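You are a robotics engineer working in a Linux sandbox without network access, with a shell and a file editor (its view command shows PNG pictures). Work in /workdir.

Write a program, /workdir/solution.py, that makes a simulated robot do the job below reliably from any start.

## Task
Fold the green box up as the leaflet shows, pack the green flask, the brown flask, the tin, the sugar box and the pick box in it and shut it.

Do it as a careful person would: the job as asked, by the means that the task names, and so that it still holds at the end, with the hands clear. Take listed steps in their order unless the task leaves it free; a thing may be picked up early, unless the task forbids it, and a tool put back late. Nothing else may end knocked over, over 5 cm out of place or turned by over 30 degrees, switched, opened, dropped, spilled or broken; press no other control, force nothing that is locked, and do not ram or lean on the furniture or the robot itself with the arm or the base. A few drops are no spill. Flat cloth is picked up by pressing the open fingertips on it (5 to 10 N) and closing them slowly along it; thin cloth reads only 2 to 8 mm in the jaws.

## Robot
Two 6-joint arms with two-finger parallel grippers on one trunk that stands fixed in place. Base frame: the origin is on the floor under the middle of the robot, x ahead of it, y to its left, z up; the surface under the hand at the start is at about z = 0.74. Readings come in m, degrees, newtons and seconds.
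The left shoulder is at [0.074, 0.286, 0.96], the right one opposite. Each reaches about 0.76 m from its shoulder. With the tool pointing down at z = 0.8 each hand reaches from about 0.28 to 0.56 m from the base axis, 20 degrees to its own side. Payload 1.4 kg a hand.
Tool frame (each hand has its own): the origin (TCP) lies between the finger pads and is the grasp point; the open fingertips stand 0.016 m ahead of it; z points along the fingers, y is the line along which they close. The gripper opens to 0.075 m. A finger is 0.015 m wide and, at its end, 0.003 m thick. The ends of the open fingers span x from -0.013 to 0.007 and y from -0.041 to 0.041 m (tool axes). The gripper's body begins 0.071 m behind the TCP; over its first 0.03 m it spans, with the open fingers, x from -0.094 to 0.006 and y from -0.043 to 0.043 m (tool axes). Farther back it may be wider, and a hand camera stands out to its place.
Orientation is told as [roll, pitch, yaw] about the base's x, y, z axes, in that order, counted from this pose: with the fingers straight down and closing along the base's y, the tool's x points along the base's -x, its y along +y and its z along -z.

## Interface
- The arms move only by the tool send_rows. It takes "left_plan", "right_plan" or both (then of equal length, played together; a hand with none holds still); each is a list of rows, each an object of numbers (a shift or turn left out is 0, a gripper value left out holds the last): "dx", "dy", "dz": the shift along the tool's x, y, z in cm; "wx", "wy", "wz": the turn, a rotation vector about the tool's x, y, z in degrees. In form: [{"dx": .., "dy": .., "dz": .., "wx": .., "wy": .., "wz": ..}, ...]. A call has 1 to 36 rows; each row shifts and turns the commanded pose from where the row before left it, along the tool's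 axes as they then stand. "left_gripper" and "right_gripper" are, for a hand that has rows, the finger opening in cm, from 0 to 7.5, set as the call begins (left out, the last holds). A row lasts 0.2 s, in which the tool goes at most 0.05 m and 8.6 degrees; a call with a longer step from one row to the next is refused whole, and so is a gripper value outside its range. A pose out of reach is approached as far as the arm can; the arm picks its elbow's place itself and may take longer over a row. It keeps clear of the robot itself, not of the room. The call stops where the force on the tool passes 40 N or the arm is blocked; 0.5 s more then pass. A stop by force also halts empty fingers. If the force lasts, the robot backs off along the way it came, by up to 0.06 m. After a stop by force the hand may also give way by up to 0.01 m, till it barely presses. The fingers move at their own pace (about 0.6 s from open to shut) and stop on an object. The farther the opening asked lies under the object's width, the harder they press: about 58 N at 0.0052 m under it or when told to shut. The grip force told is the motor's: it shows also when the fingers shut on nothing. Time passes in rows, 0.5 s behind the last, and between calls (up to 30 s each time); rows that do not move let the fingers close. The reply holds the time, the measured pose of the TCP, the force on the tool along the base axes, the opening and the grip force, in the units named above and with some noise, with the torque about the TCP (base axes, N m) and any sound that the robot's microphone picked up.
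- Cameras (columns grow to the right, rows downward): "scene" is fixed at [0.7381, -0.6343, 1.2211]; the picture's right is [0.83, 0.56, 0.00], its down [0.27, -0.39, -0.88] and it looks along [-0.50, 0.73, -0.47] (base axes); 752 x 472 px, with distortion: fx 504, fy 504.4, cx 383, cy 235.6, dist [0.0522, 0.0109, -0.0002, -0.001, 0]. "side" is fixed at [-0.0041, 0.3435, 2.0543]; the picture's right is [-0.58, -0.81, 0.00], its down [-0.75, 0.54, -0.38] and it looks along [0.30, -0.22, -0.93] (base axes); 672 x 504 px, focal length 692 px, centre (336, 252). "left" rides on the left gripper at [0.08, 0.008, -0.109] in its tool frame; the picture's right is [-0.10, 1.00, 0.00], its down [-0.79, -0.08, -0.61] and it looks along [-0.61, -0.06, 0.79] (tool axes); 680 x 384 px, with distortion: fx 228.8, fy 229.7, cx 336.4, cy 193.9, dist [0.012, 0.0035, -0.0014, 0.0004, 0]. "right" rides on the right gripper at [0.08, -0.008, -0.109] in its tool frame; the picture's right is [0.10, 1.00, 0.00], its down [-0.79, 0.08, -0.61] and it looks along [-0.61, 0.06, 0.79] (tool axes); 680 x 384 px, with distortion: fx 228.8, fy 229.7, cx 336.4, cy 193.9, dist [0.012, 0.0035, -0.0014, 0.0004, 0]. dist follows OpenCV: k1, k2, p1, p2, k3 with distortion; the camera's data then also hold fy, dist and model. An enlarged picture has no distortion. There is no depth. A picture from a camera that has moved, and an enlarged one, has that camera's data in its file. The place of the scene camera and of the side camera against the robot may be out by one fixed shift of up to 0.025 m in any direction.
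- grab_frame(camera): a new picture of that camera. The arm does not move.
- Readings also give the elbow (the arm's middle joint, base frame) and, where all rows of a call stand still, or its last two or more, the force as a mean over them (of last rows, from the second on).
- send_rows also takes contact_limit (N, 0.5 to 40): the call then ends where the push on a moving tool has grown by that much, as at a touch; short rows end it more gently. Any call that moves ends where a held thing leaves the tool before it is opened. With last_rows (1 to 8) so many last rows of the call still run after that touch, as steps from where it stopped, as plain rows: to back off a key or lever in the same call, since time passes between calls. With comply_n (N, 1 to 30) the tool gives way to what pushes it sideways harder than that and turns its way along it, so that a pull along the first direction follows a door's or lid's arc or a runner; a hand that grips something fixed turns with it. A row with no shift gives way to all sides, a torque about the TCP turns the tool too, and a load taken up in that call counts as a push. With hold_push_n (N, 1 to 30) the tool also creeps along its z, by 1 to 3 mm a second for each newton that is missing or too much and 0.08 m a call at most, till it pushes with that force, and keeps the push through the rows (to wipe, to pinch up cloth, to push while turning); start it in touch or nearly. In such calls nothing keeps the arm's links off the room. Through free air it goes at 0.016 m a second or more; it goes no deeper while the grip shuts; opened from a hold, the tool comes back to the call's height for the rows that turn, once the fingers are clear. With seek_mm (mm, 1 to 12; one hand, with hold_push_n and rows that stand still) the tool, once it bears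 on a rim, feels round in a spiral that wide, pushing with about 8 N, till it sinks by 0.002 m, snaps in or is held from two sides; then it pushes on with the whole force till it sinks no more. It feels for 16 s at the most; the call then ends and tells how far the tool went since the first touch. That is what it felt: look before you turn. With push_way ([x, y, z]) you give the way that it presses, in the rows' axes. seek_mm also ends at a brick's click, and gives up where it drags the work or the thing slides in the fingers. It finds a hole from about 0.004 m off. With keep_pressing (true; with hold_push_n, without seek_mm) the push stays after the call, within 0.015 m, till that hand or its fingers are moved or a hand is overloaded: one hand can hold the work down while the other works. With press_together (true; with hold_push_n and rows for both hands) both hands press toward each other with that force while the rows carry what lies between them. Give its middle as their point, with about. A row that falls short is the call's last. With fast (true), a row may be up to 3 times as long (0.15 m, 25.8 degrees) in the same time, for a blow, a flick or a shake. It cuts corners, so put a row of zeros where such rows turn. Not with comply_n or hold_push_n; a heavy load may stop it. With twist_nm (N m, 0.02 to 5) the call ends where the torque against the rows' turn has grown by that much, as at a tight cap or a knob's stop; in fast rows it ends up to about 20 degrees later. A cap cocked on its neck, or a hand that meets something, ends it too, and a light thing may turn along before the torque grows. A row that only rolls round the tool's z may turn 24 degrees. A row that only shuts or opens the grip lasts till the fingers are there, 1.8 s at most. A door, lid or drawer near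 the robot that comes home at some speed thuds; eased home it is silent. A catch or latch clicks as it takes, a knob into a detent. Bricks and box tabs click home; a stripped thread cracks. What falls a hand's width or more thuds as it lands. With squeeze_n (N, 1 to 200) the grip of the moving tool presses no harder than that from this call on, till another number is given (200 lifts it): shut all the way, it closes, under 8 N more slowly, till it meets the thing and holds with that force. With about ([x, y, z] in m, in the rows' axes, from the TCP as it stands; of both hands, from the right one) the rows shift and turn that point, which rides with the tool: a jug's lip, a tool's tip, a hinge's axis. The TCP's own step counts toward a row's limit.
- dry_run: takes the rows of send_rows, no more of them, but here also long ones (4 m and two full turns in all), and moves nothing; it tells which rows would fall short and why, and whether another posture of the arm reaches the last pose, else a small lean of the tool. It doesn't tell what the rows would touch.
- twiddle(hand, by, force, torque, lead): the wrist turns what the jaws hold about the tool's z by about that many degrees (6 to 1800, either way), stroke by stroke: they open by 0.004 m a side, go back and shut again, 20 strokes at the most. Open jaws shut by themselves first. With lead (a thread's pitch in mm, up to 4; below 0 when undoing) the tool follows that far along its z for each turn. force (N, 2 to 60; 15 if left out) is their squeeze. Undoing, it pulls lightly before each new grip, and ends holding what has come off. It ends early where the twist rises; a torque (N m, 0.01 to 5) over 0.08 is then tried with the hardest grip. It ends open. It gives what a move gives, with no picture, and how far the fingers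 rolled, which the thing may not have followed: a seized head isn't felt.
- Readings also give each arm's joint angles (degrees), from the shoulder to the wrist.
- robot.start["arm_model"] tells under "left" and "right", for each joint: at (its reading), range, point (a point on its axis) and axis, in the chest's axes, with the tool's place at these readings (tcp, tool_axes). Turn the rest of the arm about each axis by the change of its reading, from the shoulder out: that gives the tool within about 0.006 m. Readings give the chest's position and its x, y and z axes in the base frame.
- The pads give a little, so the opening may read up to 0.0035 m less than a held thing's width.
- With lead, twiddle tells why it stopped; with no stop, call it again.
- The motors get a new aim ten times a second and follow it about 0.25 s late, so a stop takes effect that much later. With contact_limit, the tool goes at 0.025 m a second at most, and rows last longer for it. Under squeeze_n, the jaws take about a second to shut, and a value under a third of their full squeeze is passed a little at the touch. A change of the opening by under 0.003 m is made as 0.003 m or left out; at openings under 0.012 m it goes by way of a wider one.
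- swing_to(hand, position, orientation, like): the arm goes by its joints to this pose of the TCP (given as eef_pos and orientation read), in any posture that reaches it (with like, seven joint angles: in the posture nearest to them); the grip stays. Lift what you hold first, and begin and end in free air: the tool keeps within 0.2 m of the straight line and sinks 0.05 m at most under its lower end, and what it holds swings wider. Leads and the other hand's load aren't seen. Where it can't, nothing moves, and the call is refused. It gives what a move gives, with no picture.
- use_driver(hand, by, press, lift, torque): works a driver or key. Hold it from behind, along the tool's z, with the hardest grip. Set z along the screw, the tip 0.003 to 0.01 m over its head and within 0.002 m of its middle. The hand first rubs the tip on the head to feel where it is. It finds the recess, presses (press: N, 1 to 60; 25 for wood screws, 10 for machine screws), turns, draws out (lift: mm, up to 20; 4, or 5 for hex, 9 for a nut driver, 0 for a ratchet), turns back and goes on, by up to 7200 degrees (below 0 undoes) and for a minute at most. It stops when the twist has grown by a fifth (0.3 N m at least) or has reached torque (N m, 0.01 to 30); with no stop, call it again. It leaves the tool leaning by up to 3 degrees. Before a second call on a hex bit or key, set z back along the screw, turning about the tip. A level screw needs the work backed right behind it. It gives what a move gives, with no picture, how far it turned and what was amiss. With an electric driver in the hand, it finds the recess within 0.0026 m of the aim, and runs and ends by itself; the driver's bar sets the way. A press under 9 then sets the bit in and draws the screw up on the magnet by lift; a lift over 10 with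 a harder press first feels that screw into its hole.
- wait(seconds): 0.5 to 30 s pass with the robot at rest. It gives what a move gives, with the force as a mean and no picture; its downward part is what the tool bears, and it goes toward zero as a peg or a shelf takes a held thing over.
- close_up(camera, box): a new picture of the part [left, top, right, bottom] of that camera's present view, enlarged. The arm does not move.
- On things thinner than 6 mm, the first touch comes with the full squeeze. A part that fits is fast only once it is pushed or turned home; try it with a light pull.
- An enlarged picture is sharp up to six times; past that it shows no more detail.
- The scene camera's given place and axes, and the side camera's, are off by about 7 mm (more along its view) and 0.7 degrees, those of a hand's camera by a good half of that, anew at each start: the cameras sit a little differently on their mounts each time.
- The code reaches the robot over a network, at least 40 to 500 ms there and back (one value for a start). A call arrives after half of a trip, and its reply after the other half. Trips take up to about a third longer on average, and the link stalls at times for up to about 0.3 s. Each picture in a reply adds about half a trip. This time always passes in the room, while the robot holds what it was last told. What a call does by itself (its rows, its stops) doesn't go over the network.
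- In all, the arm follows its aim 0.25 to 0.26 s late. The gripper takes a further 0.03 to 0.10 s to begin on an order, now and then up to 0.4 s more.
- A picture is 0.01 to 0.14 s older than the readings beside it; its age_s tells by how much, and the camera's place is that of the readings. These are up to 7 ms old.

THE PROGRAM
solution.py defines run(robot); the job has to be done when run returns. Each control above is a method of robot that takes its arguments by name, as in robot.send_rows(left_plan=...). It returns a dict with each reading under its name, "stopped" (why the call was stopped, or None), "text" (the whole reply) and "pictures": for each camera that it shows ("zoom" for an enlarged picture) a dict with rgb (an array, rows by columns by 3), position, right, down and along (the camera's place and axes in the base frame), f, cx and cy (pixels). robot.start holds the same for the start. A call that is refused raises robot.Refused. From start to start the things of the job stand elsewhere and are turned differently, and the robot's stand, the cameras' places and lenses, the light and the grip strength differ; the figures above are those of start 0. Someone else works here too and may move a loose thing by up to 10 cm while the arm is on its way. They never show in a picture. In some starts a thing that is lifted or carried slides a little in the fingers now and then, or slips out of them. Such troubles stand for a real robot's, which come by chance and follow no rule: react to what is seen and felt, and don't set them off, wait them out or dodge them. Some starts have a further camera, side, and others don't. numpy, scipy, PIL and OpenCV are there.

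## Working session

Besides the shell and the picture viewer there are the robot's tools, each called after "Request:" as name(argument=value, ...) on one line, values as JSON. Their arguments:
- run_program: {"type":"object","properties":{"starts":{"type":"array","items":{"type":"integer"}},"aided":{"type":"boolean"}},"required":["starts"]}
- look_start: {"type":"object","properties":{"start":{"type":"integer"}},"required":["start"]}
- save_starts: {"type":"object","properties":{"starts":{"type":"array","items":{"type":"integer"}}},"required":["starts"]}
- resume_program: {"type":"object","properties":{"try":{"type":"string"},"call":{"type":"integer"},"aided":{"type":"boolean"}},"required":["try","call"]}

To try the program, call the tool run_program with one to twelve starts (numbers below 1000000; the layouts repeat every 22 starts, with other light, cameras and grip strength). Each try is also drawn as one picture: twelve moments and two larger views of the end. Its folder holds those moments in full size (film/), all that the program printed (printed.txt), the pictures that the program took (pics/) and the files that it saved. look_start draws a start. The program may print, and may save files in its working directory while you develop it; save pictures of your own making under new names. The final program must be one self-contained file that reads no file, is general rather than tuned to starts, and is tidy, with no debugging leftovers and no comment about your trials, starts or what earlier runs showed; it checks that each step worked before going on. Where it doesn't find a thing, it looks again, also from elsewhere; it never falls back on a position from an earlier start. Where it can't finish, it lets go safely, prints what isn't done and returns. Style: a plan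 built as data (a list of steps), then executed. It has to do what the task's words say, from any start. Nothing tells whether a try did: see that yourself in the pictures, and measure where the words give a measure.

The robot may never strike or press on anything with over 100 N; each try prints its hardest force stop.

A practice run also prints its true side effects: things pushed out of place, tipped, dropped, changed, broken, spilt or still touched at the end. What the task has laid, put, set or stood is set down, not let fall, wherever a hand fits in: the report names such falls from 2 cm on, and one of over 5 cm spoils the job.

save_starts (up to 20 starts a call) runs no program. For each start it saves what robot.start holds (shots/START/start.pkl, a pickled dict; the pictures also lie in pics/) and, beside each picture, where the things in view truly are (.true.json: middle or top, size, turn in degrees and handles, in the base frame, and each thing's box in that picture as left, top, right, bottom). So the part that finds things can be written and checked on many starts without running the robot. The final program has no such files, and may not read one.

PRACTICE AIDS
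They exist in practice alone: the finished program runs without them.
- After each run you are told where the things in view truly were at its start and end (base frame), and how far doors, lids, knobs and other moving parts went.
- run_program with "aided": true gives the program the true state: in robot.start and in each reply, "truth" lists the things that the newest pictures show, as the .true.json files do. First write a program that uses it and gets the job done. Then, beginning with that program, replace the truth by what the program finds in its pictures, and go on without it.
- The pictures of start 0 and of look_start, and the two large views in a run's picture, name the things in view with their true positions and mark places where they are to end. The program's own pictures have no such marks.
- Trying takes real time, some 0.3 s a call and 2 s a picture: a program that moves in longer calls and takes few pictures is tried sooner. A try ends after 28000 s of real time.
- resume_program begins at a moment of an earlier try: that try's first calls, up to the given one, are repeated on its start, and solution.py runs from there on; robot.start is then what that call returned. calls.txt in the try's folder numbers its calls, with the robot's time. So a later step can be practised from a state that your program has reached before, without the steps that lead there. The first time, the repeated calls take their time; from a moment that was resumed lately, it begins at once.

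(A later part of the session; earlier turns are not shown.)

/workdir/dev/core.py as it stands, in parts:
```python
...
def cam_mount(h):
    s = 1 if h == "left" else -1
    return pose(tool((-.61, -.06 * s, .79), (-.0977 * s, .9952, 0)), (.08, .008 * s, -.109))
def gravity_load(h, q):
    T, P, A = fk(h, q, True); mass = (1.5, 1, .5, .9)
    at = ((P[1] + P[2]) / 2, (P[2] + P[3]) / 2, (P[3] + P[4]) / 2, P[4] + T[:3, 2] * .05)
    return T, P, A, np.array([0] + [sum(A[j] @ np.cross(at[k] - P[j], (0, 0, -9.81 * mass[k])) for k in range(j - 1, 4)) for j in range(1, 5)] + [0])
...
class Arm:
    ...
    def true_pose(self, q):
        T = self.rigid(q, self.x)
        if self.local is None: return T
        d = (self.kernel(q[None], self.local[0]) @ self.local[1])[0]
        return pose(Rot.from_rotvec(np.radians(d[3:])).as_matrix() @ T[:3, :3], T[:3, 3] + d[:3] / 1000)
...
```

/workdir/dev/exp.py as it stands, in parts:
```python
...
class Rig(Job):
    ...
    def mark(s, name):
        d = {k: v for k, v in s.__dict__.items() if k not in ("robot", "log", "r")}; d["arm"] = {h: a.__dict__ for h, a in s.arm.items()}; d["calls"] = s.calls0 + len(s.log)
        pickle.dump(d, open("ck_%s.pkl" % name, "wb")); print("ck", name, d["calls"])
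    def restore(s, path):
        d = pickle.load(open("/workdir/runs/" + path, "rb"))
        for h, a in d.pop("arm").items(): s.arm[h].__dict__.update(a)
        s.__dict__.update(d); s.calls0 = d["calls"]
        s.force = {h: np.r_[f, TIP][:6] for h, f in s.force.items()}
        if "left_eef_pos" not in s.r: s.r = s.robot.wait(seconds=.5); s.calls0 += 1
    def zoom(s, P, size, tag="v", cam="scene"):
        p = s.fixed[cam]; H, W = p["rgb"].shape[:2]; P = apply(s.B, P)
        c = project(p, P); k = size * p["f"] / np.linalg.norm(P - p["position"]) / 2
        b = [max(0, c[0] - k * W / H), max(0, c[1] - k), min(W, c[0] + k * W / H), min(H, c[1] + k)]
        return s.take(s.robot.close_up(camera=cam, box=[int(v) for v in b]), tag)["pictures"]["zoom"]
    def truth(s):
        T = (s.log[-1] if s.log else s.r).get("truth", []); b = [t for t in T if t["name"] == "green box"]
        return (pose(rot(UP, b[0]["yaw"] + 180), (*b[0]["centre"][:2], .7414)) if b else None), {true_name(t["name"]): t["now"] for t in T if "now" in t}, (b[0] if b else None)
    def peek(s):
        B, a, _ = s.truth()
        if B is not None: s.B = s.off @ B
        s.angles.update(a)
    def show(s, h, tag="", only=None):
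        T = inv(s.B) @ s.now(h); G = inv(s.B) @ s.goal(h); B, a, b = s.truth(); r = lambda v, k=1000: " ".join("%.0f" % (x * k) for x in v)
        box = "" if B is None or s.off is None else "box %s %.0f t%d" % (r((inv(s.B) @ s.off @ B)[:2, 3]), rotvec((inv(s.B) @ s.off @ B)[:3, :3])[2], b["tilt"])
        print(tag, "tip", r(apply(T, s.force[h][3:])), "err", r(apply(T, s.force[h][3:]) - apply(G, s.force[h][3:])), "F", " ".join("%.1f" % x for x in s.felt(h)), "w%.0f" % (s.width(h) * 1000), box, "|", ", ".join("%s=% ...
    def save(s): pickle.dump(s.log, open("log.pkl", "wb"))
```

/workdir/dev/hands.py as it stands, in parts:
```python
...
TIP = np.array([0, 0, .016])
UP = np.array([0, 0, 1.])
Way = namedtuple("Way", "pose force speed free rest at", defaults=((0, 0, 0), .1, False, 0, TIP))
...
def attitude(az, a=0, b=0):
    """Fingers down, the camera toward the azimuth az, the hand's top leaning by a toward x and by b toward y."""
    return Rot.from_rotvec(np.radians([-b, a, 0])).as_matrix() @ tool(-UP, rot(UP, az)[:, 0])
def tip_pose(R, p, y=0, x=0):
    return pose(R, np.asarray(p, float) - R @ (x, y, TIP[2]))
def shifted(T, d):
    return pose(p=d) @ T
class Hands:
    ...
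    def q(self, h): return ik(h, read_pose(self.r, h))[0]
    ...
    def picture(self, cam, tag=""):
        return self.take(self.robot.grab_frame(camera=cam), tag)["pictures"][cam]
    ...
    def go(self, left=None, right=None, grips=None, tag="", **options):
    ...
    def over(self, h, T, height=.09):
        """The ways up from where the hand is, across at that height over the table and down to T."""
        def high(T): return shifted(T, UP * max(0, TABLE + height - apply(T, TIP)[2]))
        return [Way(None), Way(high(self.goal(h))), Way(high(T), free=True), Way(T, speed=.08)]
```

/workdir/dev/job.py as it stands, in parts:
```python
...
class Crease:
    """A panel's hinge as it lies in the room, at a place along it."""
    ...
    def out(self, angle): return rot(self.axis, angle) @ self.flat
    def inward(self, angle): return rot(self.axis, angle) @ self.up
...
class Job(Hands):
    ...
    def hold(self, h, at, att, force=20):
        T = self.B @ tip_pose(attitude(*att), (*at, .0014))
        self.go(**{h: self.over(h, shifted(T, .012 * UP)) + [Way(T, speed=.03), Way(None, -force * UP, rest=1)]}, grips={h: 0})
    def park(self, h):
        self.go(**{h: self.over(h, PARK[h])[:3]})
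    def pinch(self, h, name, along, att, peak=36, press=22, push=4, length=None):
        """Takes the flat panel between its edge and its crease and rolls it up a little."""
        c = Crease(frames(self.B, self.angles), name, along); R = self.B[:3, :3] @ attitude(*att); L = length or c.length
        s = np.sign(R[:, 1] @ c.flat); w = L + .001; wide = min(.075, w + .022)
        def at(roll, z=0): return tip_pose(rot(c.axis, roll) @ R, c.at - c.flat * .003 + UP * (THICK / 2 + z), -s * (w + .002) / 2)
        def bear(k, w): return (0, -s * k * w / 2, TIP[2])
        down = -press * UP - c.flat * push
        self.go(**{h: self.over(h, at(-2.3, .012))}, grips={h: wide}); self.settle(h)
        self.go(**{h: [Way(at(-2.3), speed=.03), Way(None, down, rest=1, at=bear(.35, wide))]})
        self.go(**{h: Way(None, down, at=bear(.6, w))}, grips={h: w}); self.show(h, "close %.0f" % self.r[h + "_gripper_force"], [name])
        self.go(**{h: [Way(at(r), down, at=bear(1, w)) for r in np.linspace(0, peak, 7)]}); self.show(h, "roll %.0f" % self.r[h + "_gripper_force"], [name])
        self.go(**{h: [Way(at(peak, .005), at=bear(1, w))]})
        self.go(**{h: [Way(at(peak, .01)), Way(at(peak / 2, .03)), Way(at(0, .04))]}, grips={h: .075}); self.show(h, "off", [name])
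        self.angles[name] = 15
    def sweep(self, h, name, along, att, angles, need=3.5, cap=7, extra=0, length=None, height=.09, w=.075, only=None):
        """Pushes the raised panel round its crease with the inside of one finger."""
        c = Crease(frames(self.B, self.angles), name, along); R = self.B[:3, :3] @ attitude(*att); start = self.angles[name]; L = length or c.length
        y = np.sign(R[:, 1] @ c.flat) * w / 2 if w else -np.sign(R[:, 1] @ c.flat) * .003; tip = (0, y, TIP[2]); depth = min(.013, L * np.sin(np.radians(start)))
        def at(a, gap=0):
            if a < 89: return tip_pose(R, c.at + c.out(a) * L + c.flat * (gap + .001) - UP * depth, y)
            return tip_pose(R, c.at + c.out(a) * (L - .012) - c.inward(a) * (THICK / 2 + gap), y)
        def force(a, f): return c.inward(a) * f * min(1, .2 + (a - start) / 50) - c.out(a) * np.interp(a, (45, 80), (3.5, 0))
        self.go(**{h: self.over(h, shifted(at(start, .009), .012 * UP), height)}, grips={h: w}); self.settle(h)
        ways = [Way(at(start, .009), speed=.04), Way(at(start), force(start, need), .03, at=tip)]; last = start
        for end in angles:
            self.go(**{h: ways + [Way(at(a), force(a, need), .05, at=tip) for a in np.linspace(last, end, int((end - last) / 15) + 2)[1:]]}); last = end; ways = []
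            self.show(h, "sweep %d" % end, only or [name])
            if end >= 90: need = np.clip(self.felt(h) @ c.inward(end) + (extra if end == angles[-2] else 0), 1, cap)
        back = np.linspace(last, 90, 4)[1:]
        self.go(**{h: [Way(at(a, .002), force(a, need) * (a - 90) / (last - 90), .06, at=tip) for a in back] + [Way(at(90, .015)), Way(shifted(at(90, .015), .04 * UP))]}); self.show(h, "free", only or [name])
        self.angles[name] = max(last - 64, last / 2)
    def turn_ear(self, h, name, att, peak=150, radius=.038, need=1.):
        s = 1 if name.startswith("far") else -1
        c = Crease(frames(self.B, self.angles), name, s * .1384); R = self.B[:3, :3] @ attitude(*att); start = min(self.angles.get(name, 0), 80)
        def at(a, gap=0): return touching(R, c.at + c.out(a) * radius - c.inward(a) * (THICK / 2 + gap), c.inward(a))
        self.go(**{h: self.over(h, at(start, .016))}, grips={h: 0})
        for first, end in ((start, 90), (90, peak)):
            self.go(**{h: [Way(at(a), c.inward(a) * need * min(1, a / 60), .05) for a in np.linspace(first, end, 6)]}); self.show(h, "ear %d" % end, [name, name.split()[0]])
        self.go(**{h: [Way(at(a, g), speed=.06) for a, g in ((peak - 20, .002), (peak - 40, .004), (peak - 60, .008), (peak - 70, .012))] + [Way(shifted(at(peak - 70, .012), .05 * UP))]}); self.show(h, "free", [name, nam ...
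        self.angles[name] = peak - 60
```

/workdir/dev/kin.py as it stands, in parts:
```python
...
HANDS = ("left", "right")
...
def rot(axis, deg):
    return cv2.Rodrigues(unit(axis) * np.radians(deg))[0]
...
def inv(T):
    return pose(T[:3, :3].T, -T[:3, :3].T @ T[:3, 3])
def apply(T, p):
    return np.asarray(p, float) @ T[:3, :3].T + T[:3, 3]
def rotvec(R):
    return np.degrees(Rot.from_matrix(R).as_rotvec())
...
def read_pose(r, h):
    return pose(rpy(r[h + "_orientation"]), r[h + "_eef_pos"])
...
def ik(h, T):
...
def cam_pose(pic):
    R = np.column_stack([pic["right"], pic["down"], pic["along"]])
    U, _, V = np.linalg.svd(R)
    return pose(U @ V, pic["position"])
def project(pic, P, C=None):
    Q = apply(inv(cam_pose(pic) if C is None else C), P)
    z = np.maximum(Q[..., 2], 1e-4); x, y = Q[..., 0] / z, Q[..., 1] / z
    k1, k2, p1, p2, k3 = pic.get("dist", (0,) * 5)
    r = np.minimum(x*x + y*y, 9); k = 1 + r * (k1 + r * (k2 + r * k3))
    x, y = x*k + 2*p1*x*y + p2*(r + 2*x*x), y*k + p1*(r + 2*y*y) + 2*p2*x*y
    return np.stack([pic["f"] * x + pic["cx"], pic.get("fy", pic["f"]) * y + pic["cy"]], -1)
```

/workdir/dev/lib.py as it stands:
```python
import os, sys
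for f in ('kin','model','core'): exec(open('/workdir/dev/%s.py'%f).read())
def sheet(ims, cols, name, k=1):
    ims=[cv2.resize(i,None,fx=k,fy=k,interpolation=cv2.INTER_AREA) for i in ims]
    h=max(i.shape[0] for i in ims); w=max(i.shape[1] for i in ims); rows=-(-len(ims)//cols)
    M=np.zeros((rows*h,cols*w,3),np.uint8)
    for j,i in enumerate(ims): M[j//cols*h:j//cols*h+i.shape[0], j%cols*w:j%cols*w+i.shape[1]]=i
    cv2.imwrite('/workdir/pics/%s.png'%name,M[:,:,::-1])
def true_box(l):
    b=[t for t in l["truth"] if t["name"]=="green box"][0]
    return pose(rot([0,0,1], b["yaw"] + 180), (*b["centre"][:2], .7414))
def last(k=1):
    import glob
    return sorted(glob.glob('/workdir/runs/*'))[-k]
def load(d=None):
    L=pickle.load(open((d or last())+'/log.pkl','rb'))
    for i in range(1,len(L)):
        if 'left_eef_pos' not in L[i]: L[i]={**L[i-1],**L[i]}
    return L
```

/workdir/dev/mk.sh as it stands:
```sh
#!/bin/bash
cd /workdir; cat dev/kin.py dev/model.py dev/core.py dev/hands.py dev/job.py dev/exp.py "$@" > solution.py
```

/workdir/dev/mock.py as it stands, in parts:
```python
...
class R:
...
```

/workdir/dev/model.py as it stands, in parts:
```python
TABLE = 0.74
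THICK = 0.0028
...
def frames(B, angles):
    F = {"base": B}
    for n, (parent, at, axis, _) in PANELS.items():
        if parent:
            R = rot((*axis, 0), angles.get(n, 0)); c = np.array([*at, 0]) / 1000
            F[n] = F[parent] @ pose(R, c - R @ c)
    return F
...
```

View /workdir/pics/v.png

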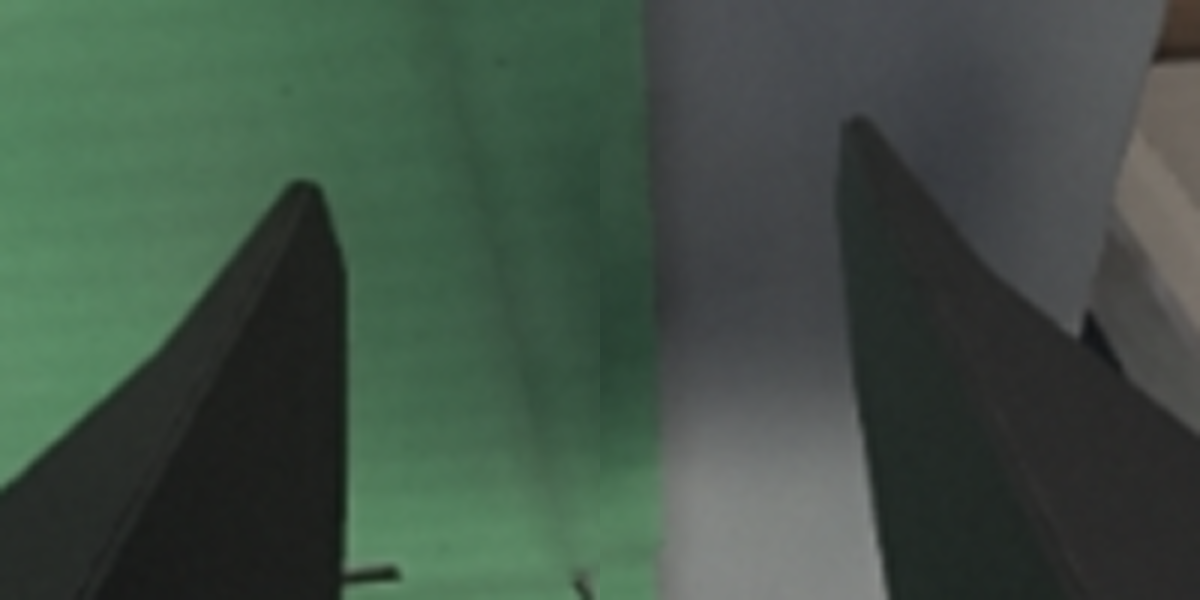

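```bash
cd /workdir && cat > /tmp/a.py <<'E'
exec(open('/workdir/dev/lib.py').read())
L=load(); l=L[33]; p=l['pictures']['left']
for M in (cam_mount('left'), l['mount']['left']):
    print(project(p,np.array([[.006,s*.039,.0155] for s in (-1,1)]),M).round(1).tolist())
for k in range(6):
    s=pickle.load(open('shots/%d/start.pkl'%k,'rb'))
    for h in HANDS:
        p=s['pictures'][h]; M=inv(read_pose(s,h))@cam_pose(p)
        print(k,h,np.round(M[:3,3]*1000,1),np.round(rotvec(cam_mount(h)[:3,:3].T@M[:3,:3]),1),project(p,np.array([[.006,s_*.039,.0155] for s_ in (-1,1)]),M).round(1).tolist(),p['f'],p['cx'],p['cy'])
ims=[]
for k in range(6):
    s=pickle.load(open('shots/%d/start.pkl'%k,'rb'))
    for h in HANDS:
        p=s['pictures'][h]; M=inv(read_pose(s,h))@cam_pose(p); im=cv2.resize(p['rgb'][130:210,230:440],None,fx=2,fy=2,interpolation=cv2.INTER_CUBIC)
        for x,y in project(p,np.array([[.006,s_*.039,.0155] for s_ in (-1,1)]),M): cv2.circle(im,(int((x-230+.5)*2),int((y-130+.5)*2)),2,(255,0,255),-1)
        ims.append(im)
sheet(ims,4,'v')
E
python3 /tmp/a.py
```

```text
[[274.5, 171.1], [398.1, 160.5]]
[[267.1, 168.2], [395.4, 158.0]]
0 left [  80.2    7.2 -108. ] [-0.  0. -0.] [[275.5, 172.1], [399.6, 161.5]] 228.8 336.4 193.9
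0 right [  80.2   -7.3 -110.8] [-0.   0.   0.1] [[274.3, 159.3], [396.6, 169.6]] 228.8 336.4 193.9
1 left [  79.7    8.4 -108.6] [ 0.  -0.1  0.1] [[274.1, 171.3], [398.0, 160.5]] 228.8 336.4 193.9
1 right [  79.9   -8.4 -110.4] [ 0.1 -0.1  0.1] [[276.2, 159.8], [398.8, 170.2]] 228.8 336.4 193.9
2 left [  79.7    7.5 -108. ] [0.2 0.1 0. ] [[274.6, 172.2], [398.9, 161.6]] 228.8 336.4 193.9
2 right [  80.6   -7.3 -110.8] [0.1 0.  0. ] [[274.3, 160.4], [396.4, 170.8]] 228.8 336.4 193.9
3 left [  80.4    7.5 -108.1] [ 0.   0.  -0.1] [[275.1, 172.5], [399.1, 162.0]] 228.8 336.4 193.9
3 right [  79.8   -7.5 -110.9] [ 0.1 -0.  -0.1] [[274.7, 158.9], [397.0, 169.6]] 228.8 336.4 193.9
4 left [  80.8    8.1 -108.2] [ 0.  0. -0.] [[274.4, 172.8], [398.1, 162.4]] 228.8 336.4 193.9
4 right [  79.5   -8.  -110.9] [ 0. -0.  0.] [[275.4, 158.4], [397.9, 168.9]] 228.8 336.4 193.9
5 left [  80.5    7.5 -107.9] [-0.  0.  0.] [[274.9, 172.6], [399.0, 162.0]] 228.8 336.4 193.9
5 right [  79.7   -8.  -110.9] [0.  0.1 0. ] [[275.0, 158.7], [397.4, 169.1]] 228.8 336.4 193.9
```

View /workdir/pics/v.png

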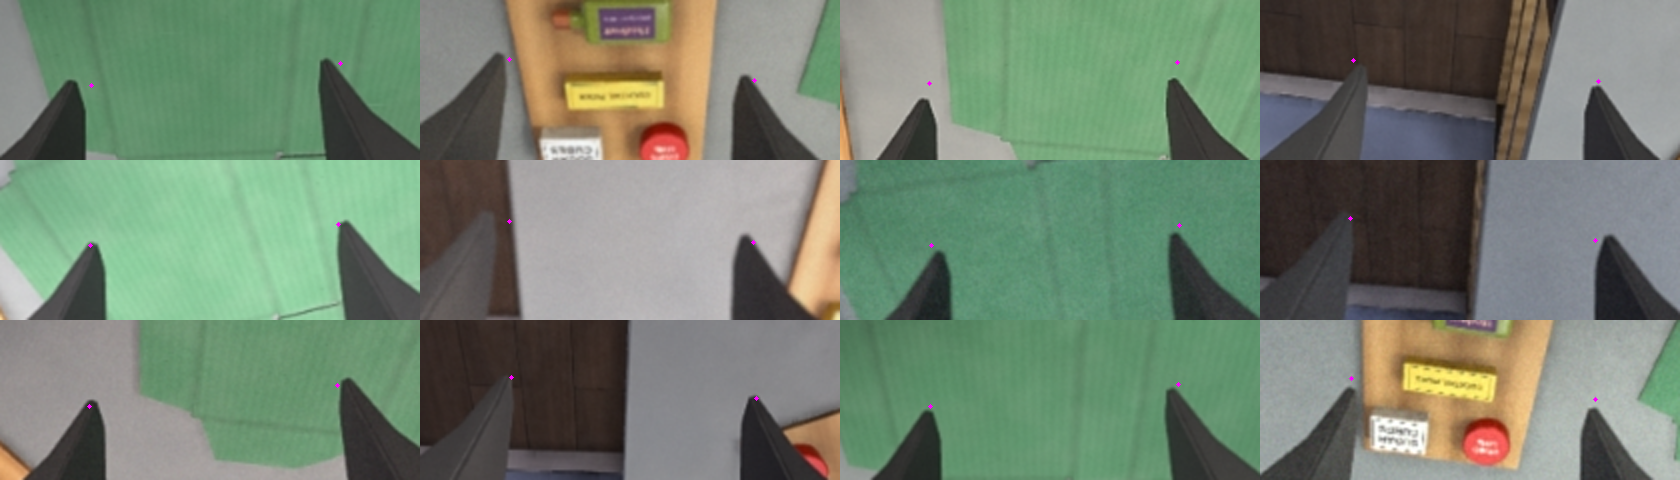

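```bash
cd /workdir && python3 - <<'E'
s=open('dev/job.py').read()
i=s.index('    def pinch'); j=s.index('    def sweep'); m=s.index('    def turn_ear')
pinch='''    def pinch(self, h, name, along, att, peak=36, press=22, push=4, length=None, height=.09):
        """Takes the flat panel between its edge and its crease and rolls it up a little."""
        c = Crease(frames(self.B, self.angles), name, along); R = self.B[:3, :3] @ attitude(*att); L = length or c.length
        s = np.sign(R[:, 1] @ c.flat); w = L + .001; wide = min(.075, w + .018); down = -press * UP - c.flat * push
        def edge(roll, gap, z=0): return tip_pose(rot(c.axis, roll) @ R, c.at + c.flat * (L + gap) + UP * (z - THICK / 2), s * wide / 2)
        def at(roll, z=0): return tip_pose(rot(c.axis, roll) @ R, c.at - c.flat * .003 + UP * (THICK / 2 + z), -s * (w + .002) / 2)
        def bear(k, w): return (0, -s * k * w / 2, TIP[2])
        self.go(**{h: self.over(h, edge(-4, .01, .012), height) + [Way(edge(-4, .01), speed=.03), Way(None, -3 * UP, at=bear(-1, wide)),
                      Way(edge(-3, -.002), -3 * UP - 2.5 * c.flat, .03, at=bear(-1, wide)), Way(None, down, rest=1, at=bear(.3, wide))]}, grips={h: wide}); self.show(h, "press", [name])
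        self.go(**{h: Way(at(-2.3), down, at=bear(.6, w))}, grips={h: w}); self.show(h, "close %.0f" % self.r[h + "_gripper_force"], [name])
        self.go(**{h: [Way(at(r), down, at=bear(1, w)) for r in np.linspace(0, peak, 7)]}); self.show(h, "roll %.0f" % self.r[h + "_gripper_force"], [name])
        self.go(**{h: [Way(at(peak, .005), at=bear(1, w))]})
        self.go(**{h: [Way(at(peak, .01)), Way(at(peak / 2, .03)), Way(at(0, .04))]}, grips={h: .075}); self.show(h, "off", [name])
        self.angles[name] = 15
'''
ear='''    def turn_ear(self, h, name, att, peak=155, radius=.046, need=1.3):
        side = name.split()[0]; s = 1 if side == "far" else -1
        c = Crease(frames(self.B, {side: 92}), name, s * .1194); R = self.B[:3, :3] @ attitude(*att); start = min(self.angles.get(name, 0), 80)
        def at(a, gap=0):
            n = c.inward(a); body = THICK / 2 + .013 * abs(R[:, 1] @ n) + .006 * abs(R[:, 0] @ n)
            return tip_pose(R, (c.at + c.out(a) * radius - n * (body + gap)) * [1, 1, 0] + UP * (TABLE + .014))
        self.go(**{h: self.over(h, at(start, .022))}, grips={h: 0})
        for first, end in ((start, 45), (45, 90), (90, peak)):
            self.go(**{h: [Way(at(a), c.inward(a) * need, .05) for a in np.linspace(first, end, 5)]}); self.show(h, "ear %d" % end, [name, side])
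        self.go(**{h: [Way(at(a, g), speed=.06) for a, g in ((peak - 20, .002), (peak - 40, .004), (peak - 60, .008), (peak - 70, .012))] + [Way(shifted(at(peak - 70, .012), .06 * UP))]}); self.show(h, "free", [name, side])
        self.angles[name] = peak - 60
'''
s=s[:i]+pinch+s[j:m]+ear
open('dev/job.py','w').write(s)
s=open('dev/exp.py').read()
s=s.replace('''        B, a, _ = s.truth()
''','''        B, a, _ = s.truth(); s.last_truth = a
''')
open('dev/exp.py','w').write(s)
E
cat > dev/e4.py <<'E'
def run(robot):
    g = Rig(robot)
    try:
        g.restore("020_start0/ck_flat.pkl")
        for name, at, hatt in (("far", (-.03, -.19), (330, -7, -14)), ("near", (0, -.19), (180, -21, -21))):
            g.hold("right", at, hatt); g.peek()
            g.pinch("left", name, -.02, (270, 0, 0)); g.picture("left"); g.peek()
            g.sweep("left", name, -.02, (270, 0, 0), (100, 140), height=.03); g.park("left"); g.picture("side"); g.peek()
        g.mark("sides")
        for name, att, at, hatt in (("far front ear", (270, 0, 0), None, None), ("near front ear", (270, 0, 0), None, None), ("far back ear", (110, -10, 15), (-.05, -.25), (330, 0, 0)), ("near back ear", (90, 0, 15), (0, -.26), (210, -7, -14))):
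            if at: g.hold("right", at, hatt)
            g.picture("side"); g.peek(); g.turn_ear("left", name, att); g.park("left")
        g.picture("side"); g.peek(); g.show("left"); g.mark("ears"); g.zoom((0, 0, .02), .25)
    finally: g.save()
E
dev/mk.sh dev/e4.py && python3 dev/mock.py runs/020_start0 5
```

```text
mock calls 56 rows 696 cpu 2 | last: ['ck ears 96']
```

Request:
resume_program(try="020_start0", call=31, aided=true)

```text
start 0: the program crashed; ended at 131 s after 22 calls; force stops 1, the hardest at 40 N; side effects: kit box is still touched; kit box lid is still touched; kit box right side is still touched; picture: runs/022_start0/film.png
truly, at the start (base frame, m): green box middle [0.371, 0.251, 0.741], turned -179.0 degrees; green flask middle [0.387, -0.256, 0.758], turned -86.0 degrees; green box inside top [0.371, 0.249, 0.743], turned -179.0 degrees; brown flask middle [0.311, -0.262, 0.758], turned -86.0 degrees; tin middle [0.519, -0.201, 0.757], turned -86.0 degrees; sugar box middle [0.526, -0.291, 0.758], turned -86.0 degrees; pick box middle [0.456, -0.251, 0.757], turned -86.0 degrees; green box right lid wing middle [0.251, 0.035, 0.741], turned to 0.0 degrees (shut 90.0, open 0.0); green box lid middle [0.373, 0.04, 0.741], turned to 0.0 degrees (shut 90.0, open 0.0); green box right back ear middle [0.239, 0.142, 0.741], turned to 0.0 degrees (shut 90.0, open 0.0); green box back wall middle [0.372, 0.143, 0.741], turned to -0.0 degrees (shut 90.0, open 0.0); green box lid flap middle [0.374, -0.059, 0.741], turned to 0.0 degrees (shut 90.0, open 0.0); kit goods board middle [0.418, -0.254, 0.744], turned -86.0 degrees; green box right side middle [0.238, 0.25, 0.741], turned to 0.0 degrees (shut 90.0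, open 0.0); green box left lid wing middle [0.496, 0.038, 0.741], turned to 0.0 degrees (shut 90.0, open 0.0); green box left back ear middle [0.505, 0.145, 0.741], turned to 0.0 degrees (shut 90.0, open 0.0)
truly, at the end (base frame, m): green box middle [0.397, 0.363, 0.742], turned -177.0 degrees; green flask middle [0.387, -0.256, 0.758], turned -86.0 degrees; green box inside top [0.397, 0.361, 0.743], turned -177.0 degrees; brown flask middle [0.311, -0.262, 0.758], turned -86.0 degrees; tin middle [0.519, -0.201, 0.757], turned -86.0 degrees; sugar box middle [0.526, -0.291, 0.758], turned -86.0 degrees; pick box middle [0.456, -0.251, 0.757], turned -86.0 degrees; green box lid middle [0.407, 0.152, 0.741], turned to 0.0 degrees (shut 90.0, open 0.0); green box right side middle [0.264, 0.357, 0.742], turned to 0.0 degrees (shut 90.0, open 0.0); green box right back ear middle [0.269, 0.249, 0.742], turned to 0.1 degrees (shut 90.0, open 0.0); green box back wall middle [0.402, 0.255, 0.741], turned to -0.0 degrees (shut 90.0, open 0.0); green box lid flap middle [0.412, 0.054, 0.742], turned to 0.0 degrees (shut 90.0, open 0.0); green box right lid wing middle [0.285, 0.143, 0.742], turned to 0.1 degrees (shut 90.0, open 0.0); green box left lid wing middle [0.529, 0.155, 0.742], turned to 0.2 degrees (shut 90.0, open 0.0); green box right front ear middle [0.259, 0.464, 0.742], turned to 0.1 degrees (shut 90.0, open 0.0); green box left back ear middle [0.518, 0.261, 0.766], turned to -1.2 degrees (shut 90.0, open 0.0)
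truly, parts that move: green box right lid wing turns from 90 (shut) to 0 (open) degrees: 0 at the start, 0 to 0.1 on the way, 0.1 at the end; green box lid turns from 90 (shut) to 0 (open) degrees: 0 at the start, 0 to 0 on the way, 0 at the end; green box right back ear turns from 90 (shut) to 0 (open) degrees: 0 at the start, 0 to 0.1 on the way, 0.1 at the end; green box back wall turns from 90 (shut) to 0 (open) degrees: -0 at the start, -0 to -0 on the way, -0 at the end; green box lid flap turns from 90 (shut) to 0 (open) degrees: 0 at the start, 0 to 0 on the way, 0 at the end; green box right side turns from 90 (shut) to 0 (open) degrees: 0 at the start, 0 to 0 on the way, 0 at the end; green box left lid wing turns from 90 (shut) to 0 (open) degrees: 0 at the start, 0 to 0.2 on the way, 0.2 at the end; green box left back ear turns from 90 (shut) to 0 (open) degrees: 0 at the start, -1.2 to 0 on the way, -1.2 at the end
press tip 107 -20 -5 err -4 0 -6 F -4.7 0.2 -18.6 w72 box 0 0 0 t0 | far=0
close 12 tip 107 -21 -4 err -8 -1 -5 F -4.1 0.2 -19.1 w57 box -3 0 1 t0 | far=-0
roll 0 tip 91 -20 -5 err -13 0 -7 F -4.9 -0.2 -17.2 w55 box -3 0 1 t0 | far=40
off tip 144 -19 44 err 12 1 2 F -2.5 0.2 1.3 w75 box -3 0 1 t0 | far=15
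sweep 100 tip 101 -21 42 err 0 -1 1 F -3.9 0.1 0.5 w75 box 0 0 0 t0 | far=95
sweep 140 tip 75 -21 30 err -1 -1 3 F -2.2 -0.1 -3.0 w75 box 0 0 0 t0 | far=135
free tip 86 -19 81 err 1 1 -1 F -0.4 -0.0 0.3 w75 box 0 0 0 t0 | far=69
press tip -134 -22 -0 err -23 -2 -1 F 5.9 -2.8 -34.0 w74 box 0 0 0 t0 | near=0
close 0 tip -119 -20 1 err -4 0 -0 F 4.2 -0.5 -24.4 w54 box 0 0 0 t0 | near=0
Traceback (most recent call last):
  File "solution.py", line 530, in run
    g.pinch("left", name, -.02, (270, 0, 0)); g.picture("left"); g.peek()
    ~~~~~~~^^^^^^^^^^^^^^^^^^^^^^^^^^^^^^^^^
  File "solution.py", line 463, in pinch
    self.go(**{h: [Way(at(r), down, at=bear(1, w)) for r in np.linspace(0, peak, 7)]}); self.show(h, "roll %.0f" % self.r[h + "_gripper_force"], [name])
    ~~~~~~~^^^^^^^^^^^^^^^^^^^^^^^^^^^^^^^^^^^^^^^^^^^^^^^^^^^^^^^^^^^^^^^^^^^^^^^^^^^
  File "solution.py", line 369, in go
    return self.send(aims, grips, tag, **options)
           ~~~~~~~~~^^^^^^^^^^^^^^^^^^^^^^^^^^^^^
  File "solution.py", line 391, in send
    raise Trouble(why)
<run_path>.Trouble: stopped in row 7 (left hand): the force on the tool passed its limit at 40 N (the readings are from after the stop); the commanded pose is now the measured one
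```

```bash
cd /workdir && cat > /tmp/a.py <<'E'
exec(open('/workdir/dev/lib.py').read())
L=load()
for i in list(range(len(L)-5,len(L))):
    l=L[i]; T=inv(l['B'])@l['T']['left']; G=inv(l['B'])@l['goal']['left']; w=l['left_gripper_width']
    a,b=[apply(T,(0,s*w/2,.016))*1000 for s in (-1,1)]
    print(i,l['tag'],'w %.1f'%(w*1000),'tips',np.round(a[[0,2]],1),np.round(b[[0,2]],1),'lean',np.round(np.degrees(-T[:2,2]),1),'goal',np.round(np.degrees(-G[:2,2]),1),np.round(apply(G,(0,0,.016))*1000),l['left_wrist_force'],l['left_gripper_force'],l['left_joint angles'],l['left_eef_pos'])
    print(l['text'][:200].replace('\n',' | '))
E
python3 /tmp/a.py; ls runs/022_start0/film; tail -5 runs/022_start0/calls.txt | cut -c1-300
```

```text
17  w 74.6 tips [-78.6 177.4] [-100.7  177.5] lean [0.2 0. ] goal [0. 0.] [-87. 103. 179.] [3.7, 1.2, -0.2] 0.0 [-32.0, 13.1, 0.0, 100.2, 65.3, 89.3, -17.0] [0.3022, 0.4642, 0.9337]
time_s: 119.9 | left_eef_pos: [0.3022, 0.4642, 0.9337] | left_orientation: [-0.3, -1.6, 15.1] | left_wrist_force: [3.7, 1.2, -0.2] | left_ft_torque: [0.03, -0.08, 0.06] | left_gripper_width: 0.0746 | left_gripper
18  w 74.6 tips [-78.8 177.4] [-100.9  177.5] lean [0.2 0. ] goal [0. 0.] [-87. 103. 179.] [4.7, 2.6, 0.9] 0.1 [-32.1, 13.1, 0.0, 100.3, 65.3, 89.3, -17.0] [0.302, 0.4642, 0.9337]
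time_s: 121.3 | left_eef_pos: [0.302, 0.4642, 0.9337] | left_orientation: [-0.3, -1.6, 15.1] | left_wrist_force: [4.7, 2.6, 0.9] | left_ft_torque: [0.01, -0.03, 0.05] | left_gripper_width: 0.0746 | left_gripper_f
19  w 73.6 tips [-108.    -0.9] [-181.6    1. ] lean [1.5 0.9] goal [-3.  0.] [-121.  -20.    0.] [-11.8, 3.5, 30.7] 0.0 [-22.8, 13.9, 0.0, 150.5, 16.2, 88.7, 64.5] [0.2482, 0.332, 0.7573]
time_s: 127.2 | left_eef_pos: [0.2482, 0.332, 0.7573] | left_orientation: [0.0, 1.4, 87.3] | left_wrist_force: [-11.8, 3.5, 30.7] | left_ft_torque: [0.18, -1.2, 0.08] | left_gripper_width: 0.0736 | left_gripper_f
20  w 53.6 tips [-108.3    1.2] [-161.8   -1.3] lean [-2.7 -0.2] goal [-2.3  0. ] [-131.  -20.    0.] [0.4, -0.7, 15.0] 0.1 [-22.8, 12.3, 0.0, 152.5, 11.4, 88.3, 64.5] [0.2568, 0.3345, 0.7573]
time_s: 128.5 | left_eef_pos: [0.2568, 0.3345, 0.7573] | left_orientation: [-4.1, -0.1, 87.3] | left_wrist_force: [0.4, -0.7, 15.0] | left_ft_torque: [0.05, -0.37, -0.09] | left_gripper_width: 0.0536 | left_gripp
21  w 53.6 tips [-110.4    4.4] [-153.1   36.7] lean [34.5  1.3] goal [33.7  0. ] [-126.  -20.   18.] [2.1, 0.0, 2.9] 0.0 [-15.1, 42.4, 0.0, 110.6, 62.6, 95.2, 74.5] [0.2715, 0.3286, 0.773]
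time_s: 131.1 | left_eef_pos: [0.2715, 0.3286, 0.773] | left_orientation: [35.6, 4.9, 89.5] | left_wrist_force: [2.1, 0.0, 2.9] | left_ft_torque: [0.08, -0.08, -0.03] | left_gripper_width: 0.0536 | left_gripper_f
00_72s.png
01_81s.png
02_81s.png
03_89s.png
04_96s.png
05_105s.png
06_105s.png
07_112s.png
08_120s.png
09_127s.png
10_127s.png
11_131s.png
49 119.9 s send_rows
50 121.3 s send_rows
51 127.2 s send_rows
52 128.5 s send_rows
53 131.1 s send_rows
```

View /workdir/runs/022_start0/film.png

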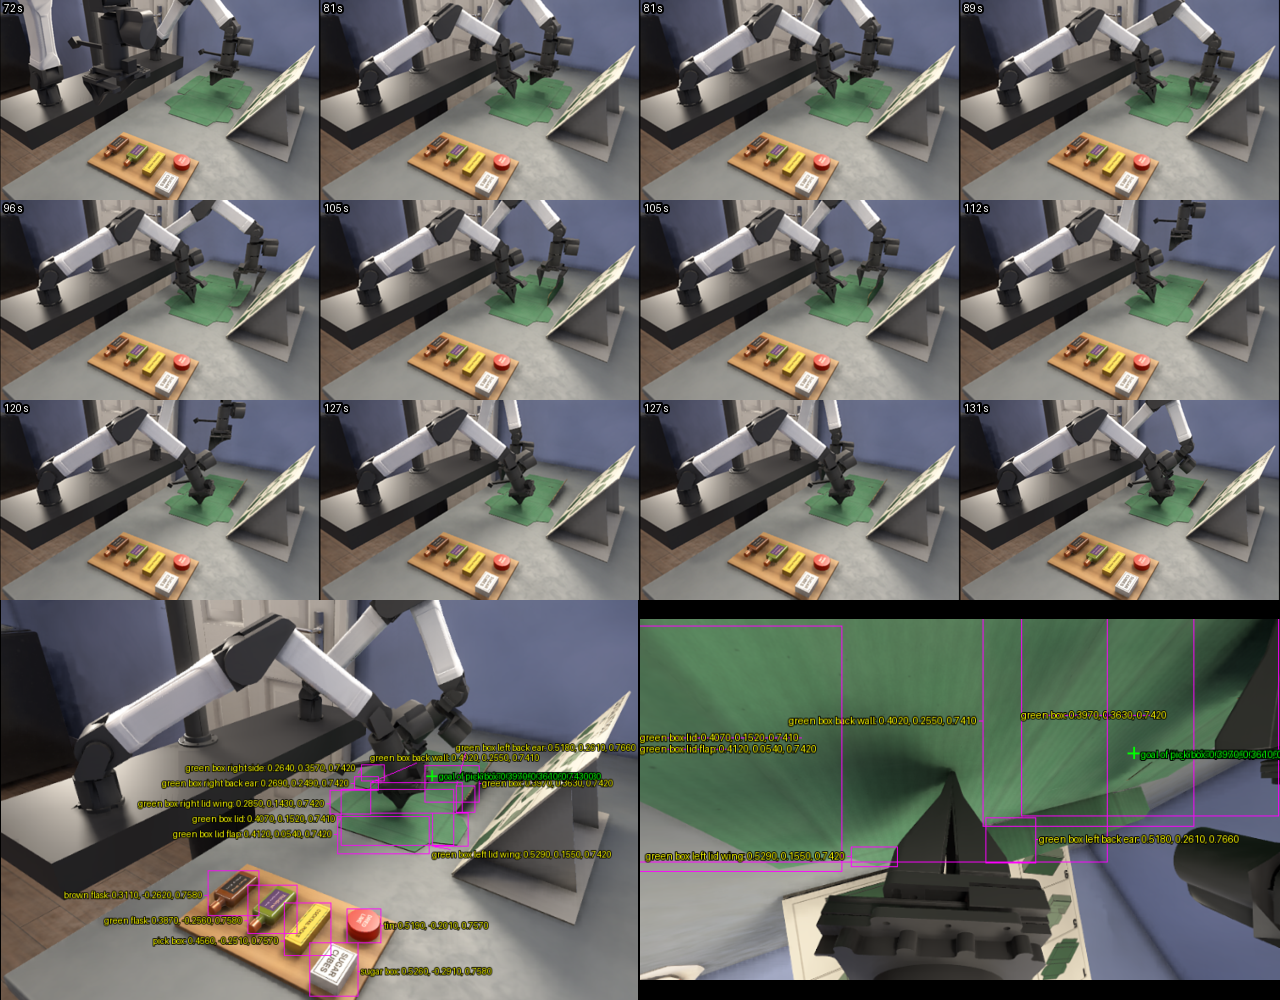

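```bash
cd /workdir && cat > dev/e5.py <<'E'
def run(robot):
    global FRICTION
    FRICTION = FRICTION * 1e-6
    g = Rig(robot); out = []
    for x, y, z, a in ((.3, .3, .86, 0), (.26, .3, .8, 0), (.33, .3, .8, 0), (.42, .3, .82, 0), (.5, .3, .86, 0), (.55, .3, .92, -35), (.4, .3, .9, 20)):
        T = {h: tip_pose(attitude(180, a, 0), (x, y * (1.4 if h == "left" else -1.4), z + .02)) for h in HANDS}
        q0 = {h: ik(h, T[h])[0] for h in HANDS}
        for k, s in enumerate((0, 1, -1, 1, -1)):
            d = s * np.array([2, 2.5, -2.5, 2.5, 2, 2])
            try: g.go(*[Way(g.arm[h].true_pose(q0[h] + d), free=True, rest=int(k > 2) * 3) for h in HANDS])
            except Trouble as e: print(e); continue
            if k:
                for h in HANDS: out.append((h, x, s, k, g.q(h), ik(h, g.cmd[h])[0] - g.q(h), gravity_load(h, g.q(h))[3]))
    pickle.dump(out, open("fr.pkl", "wb"))
E
dev/mk.sh dev/e5.py && python3 dev/mock.py shots/0
```

```text
mock calls 30 rows 131 cpu 1 | last: ['the left hand does not reach so far [-18.  28.  78.  42.  80. -15.]']
```

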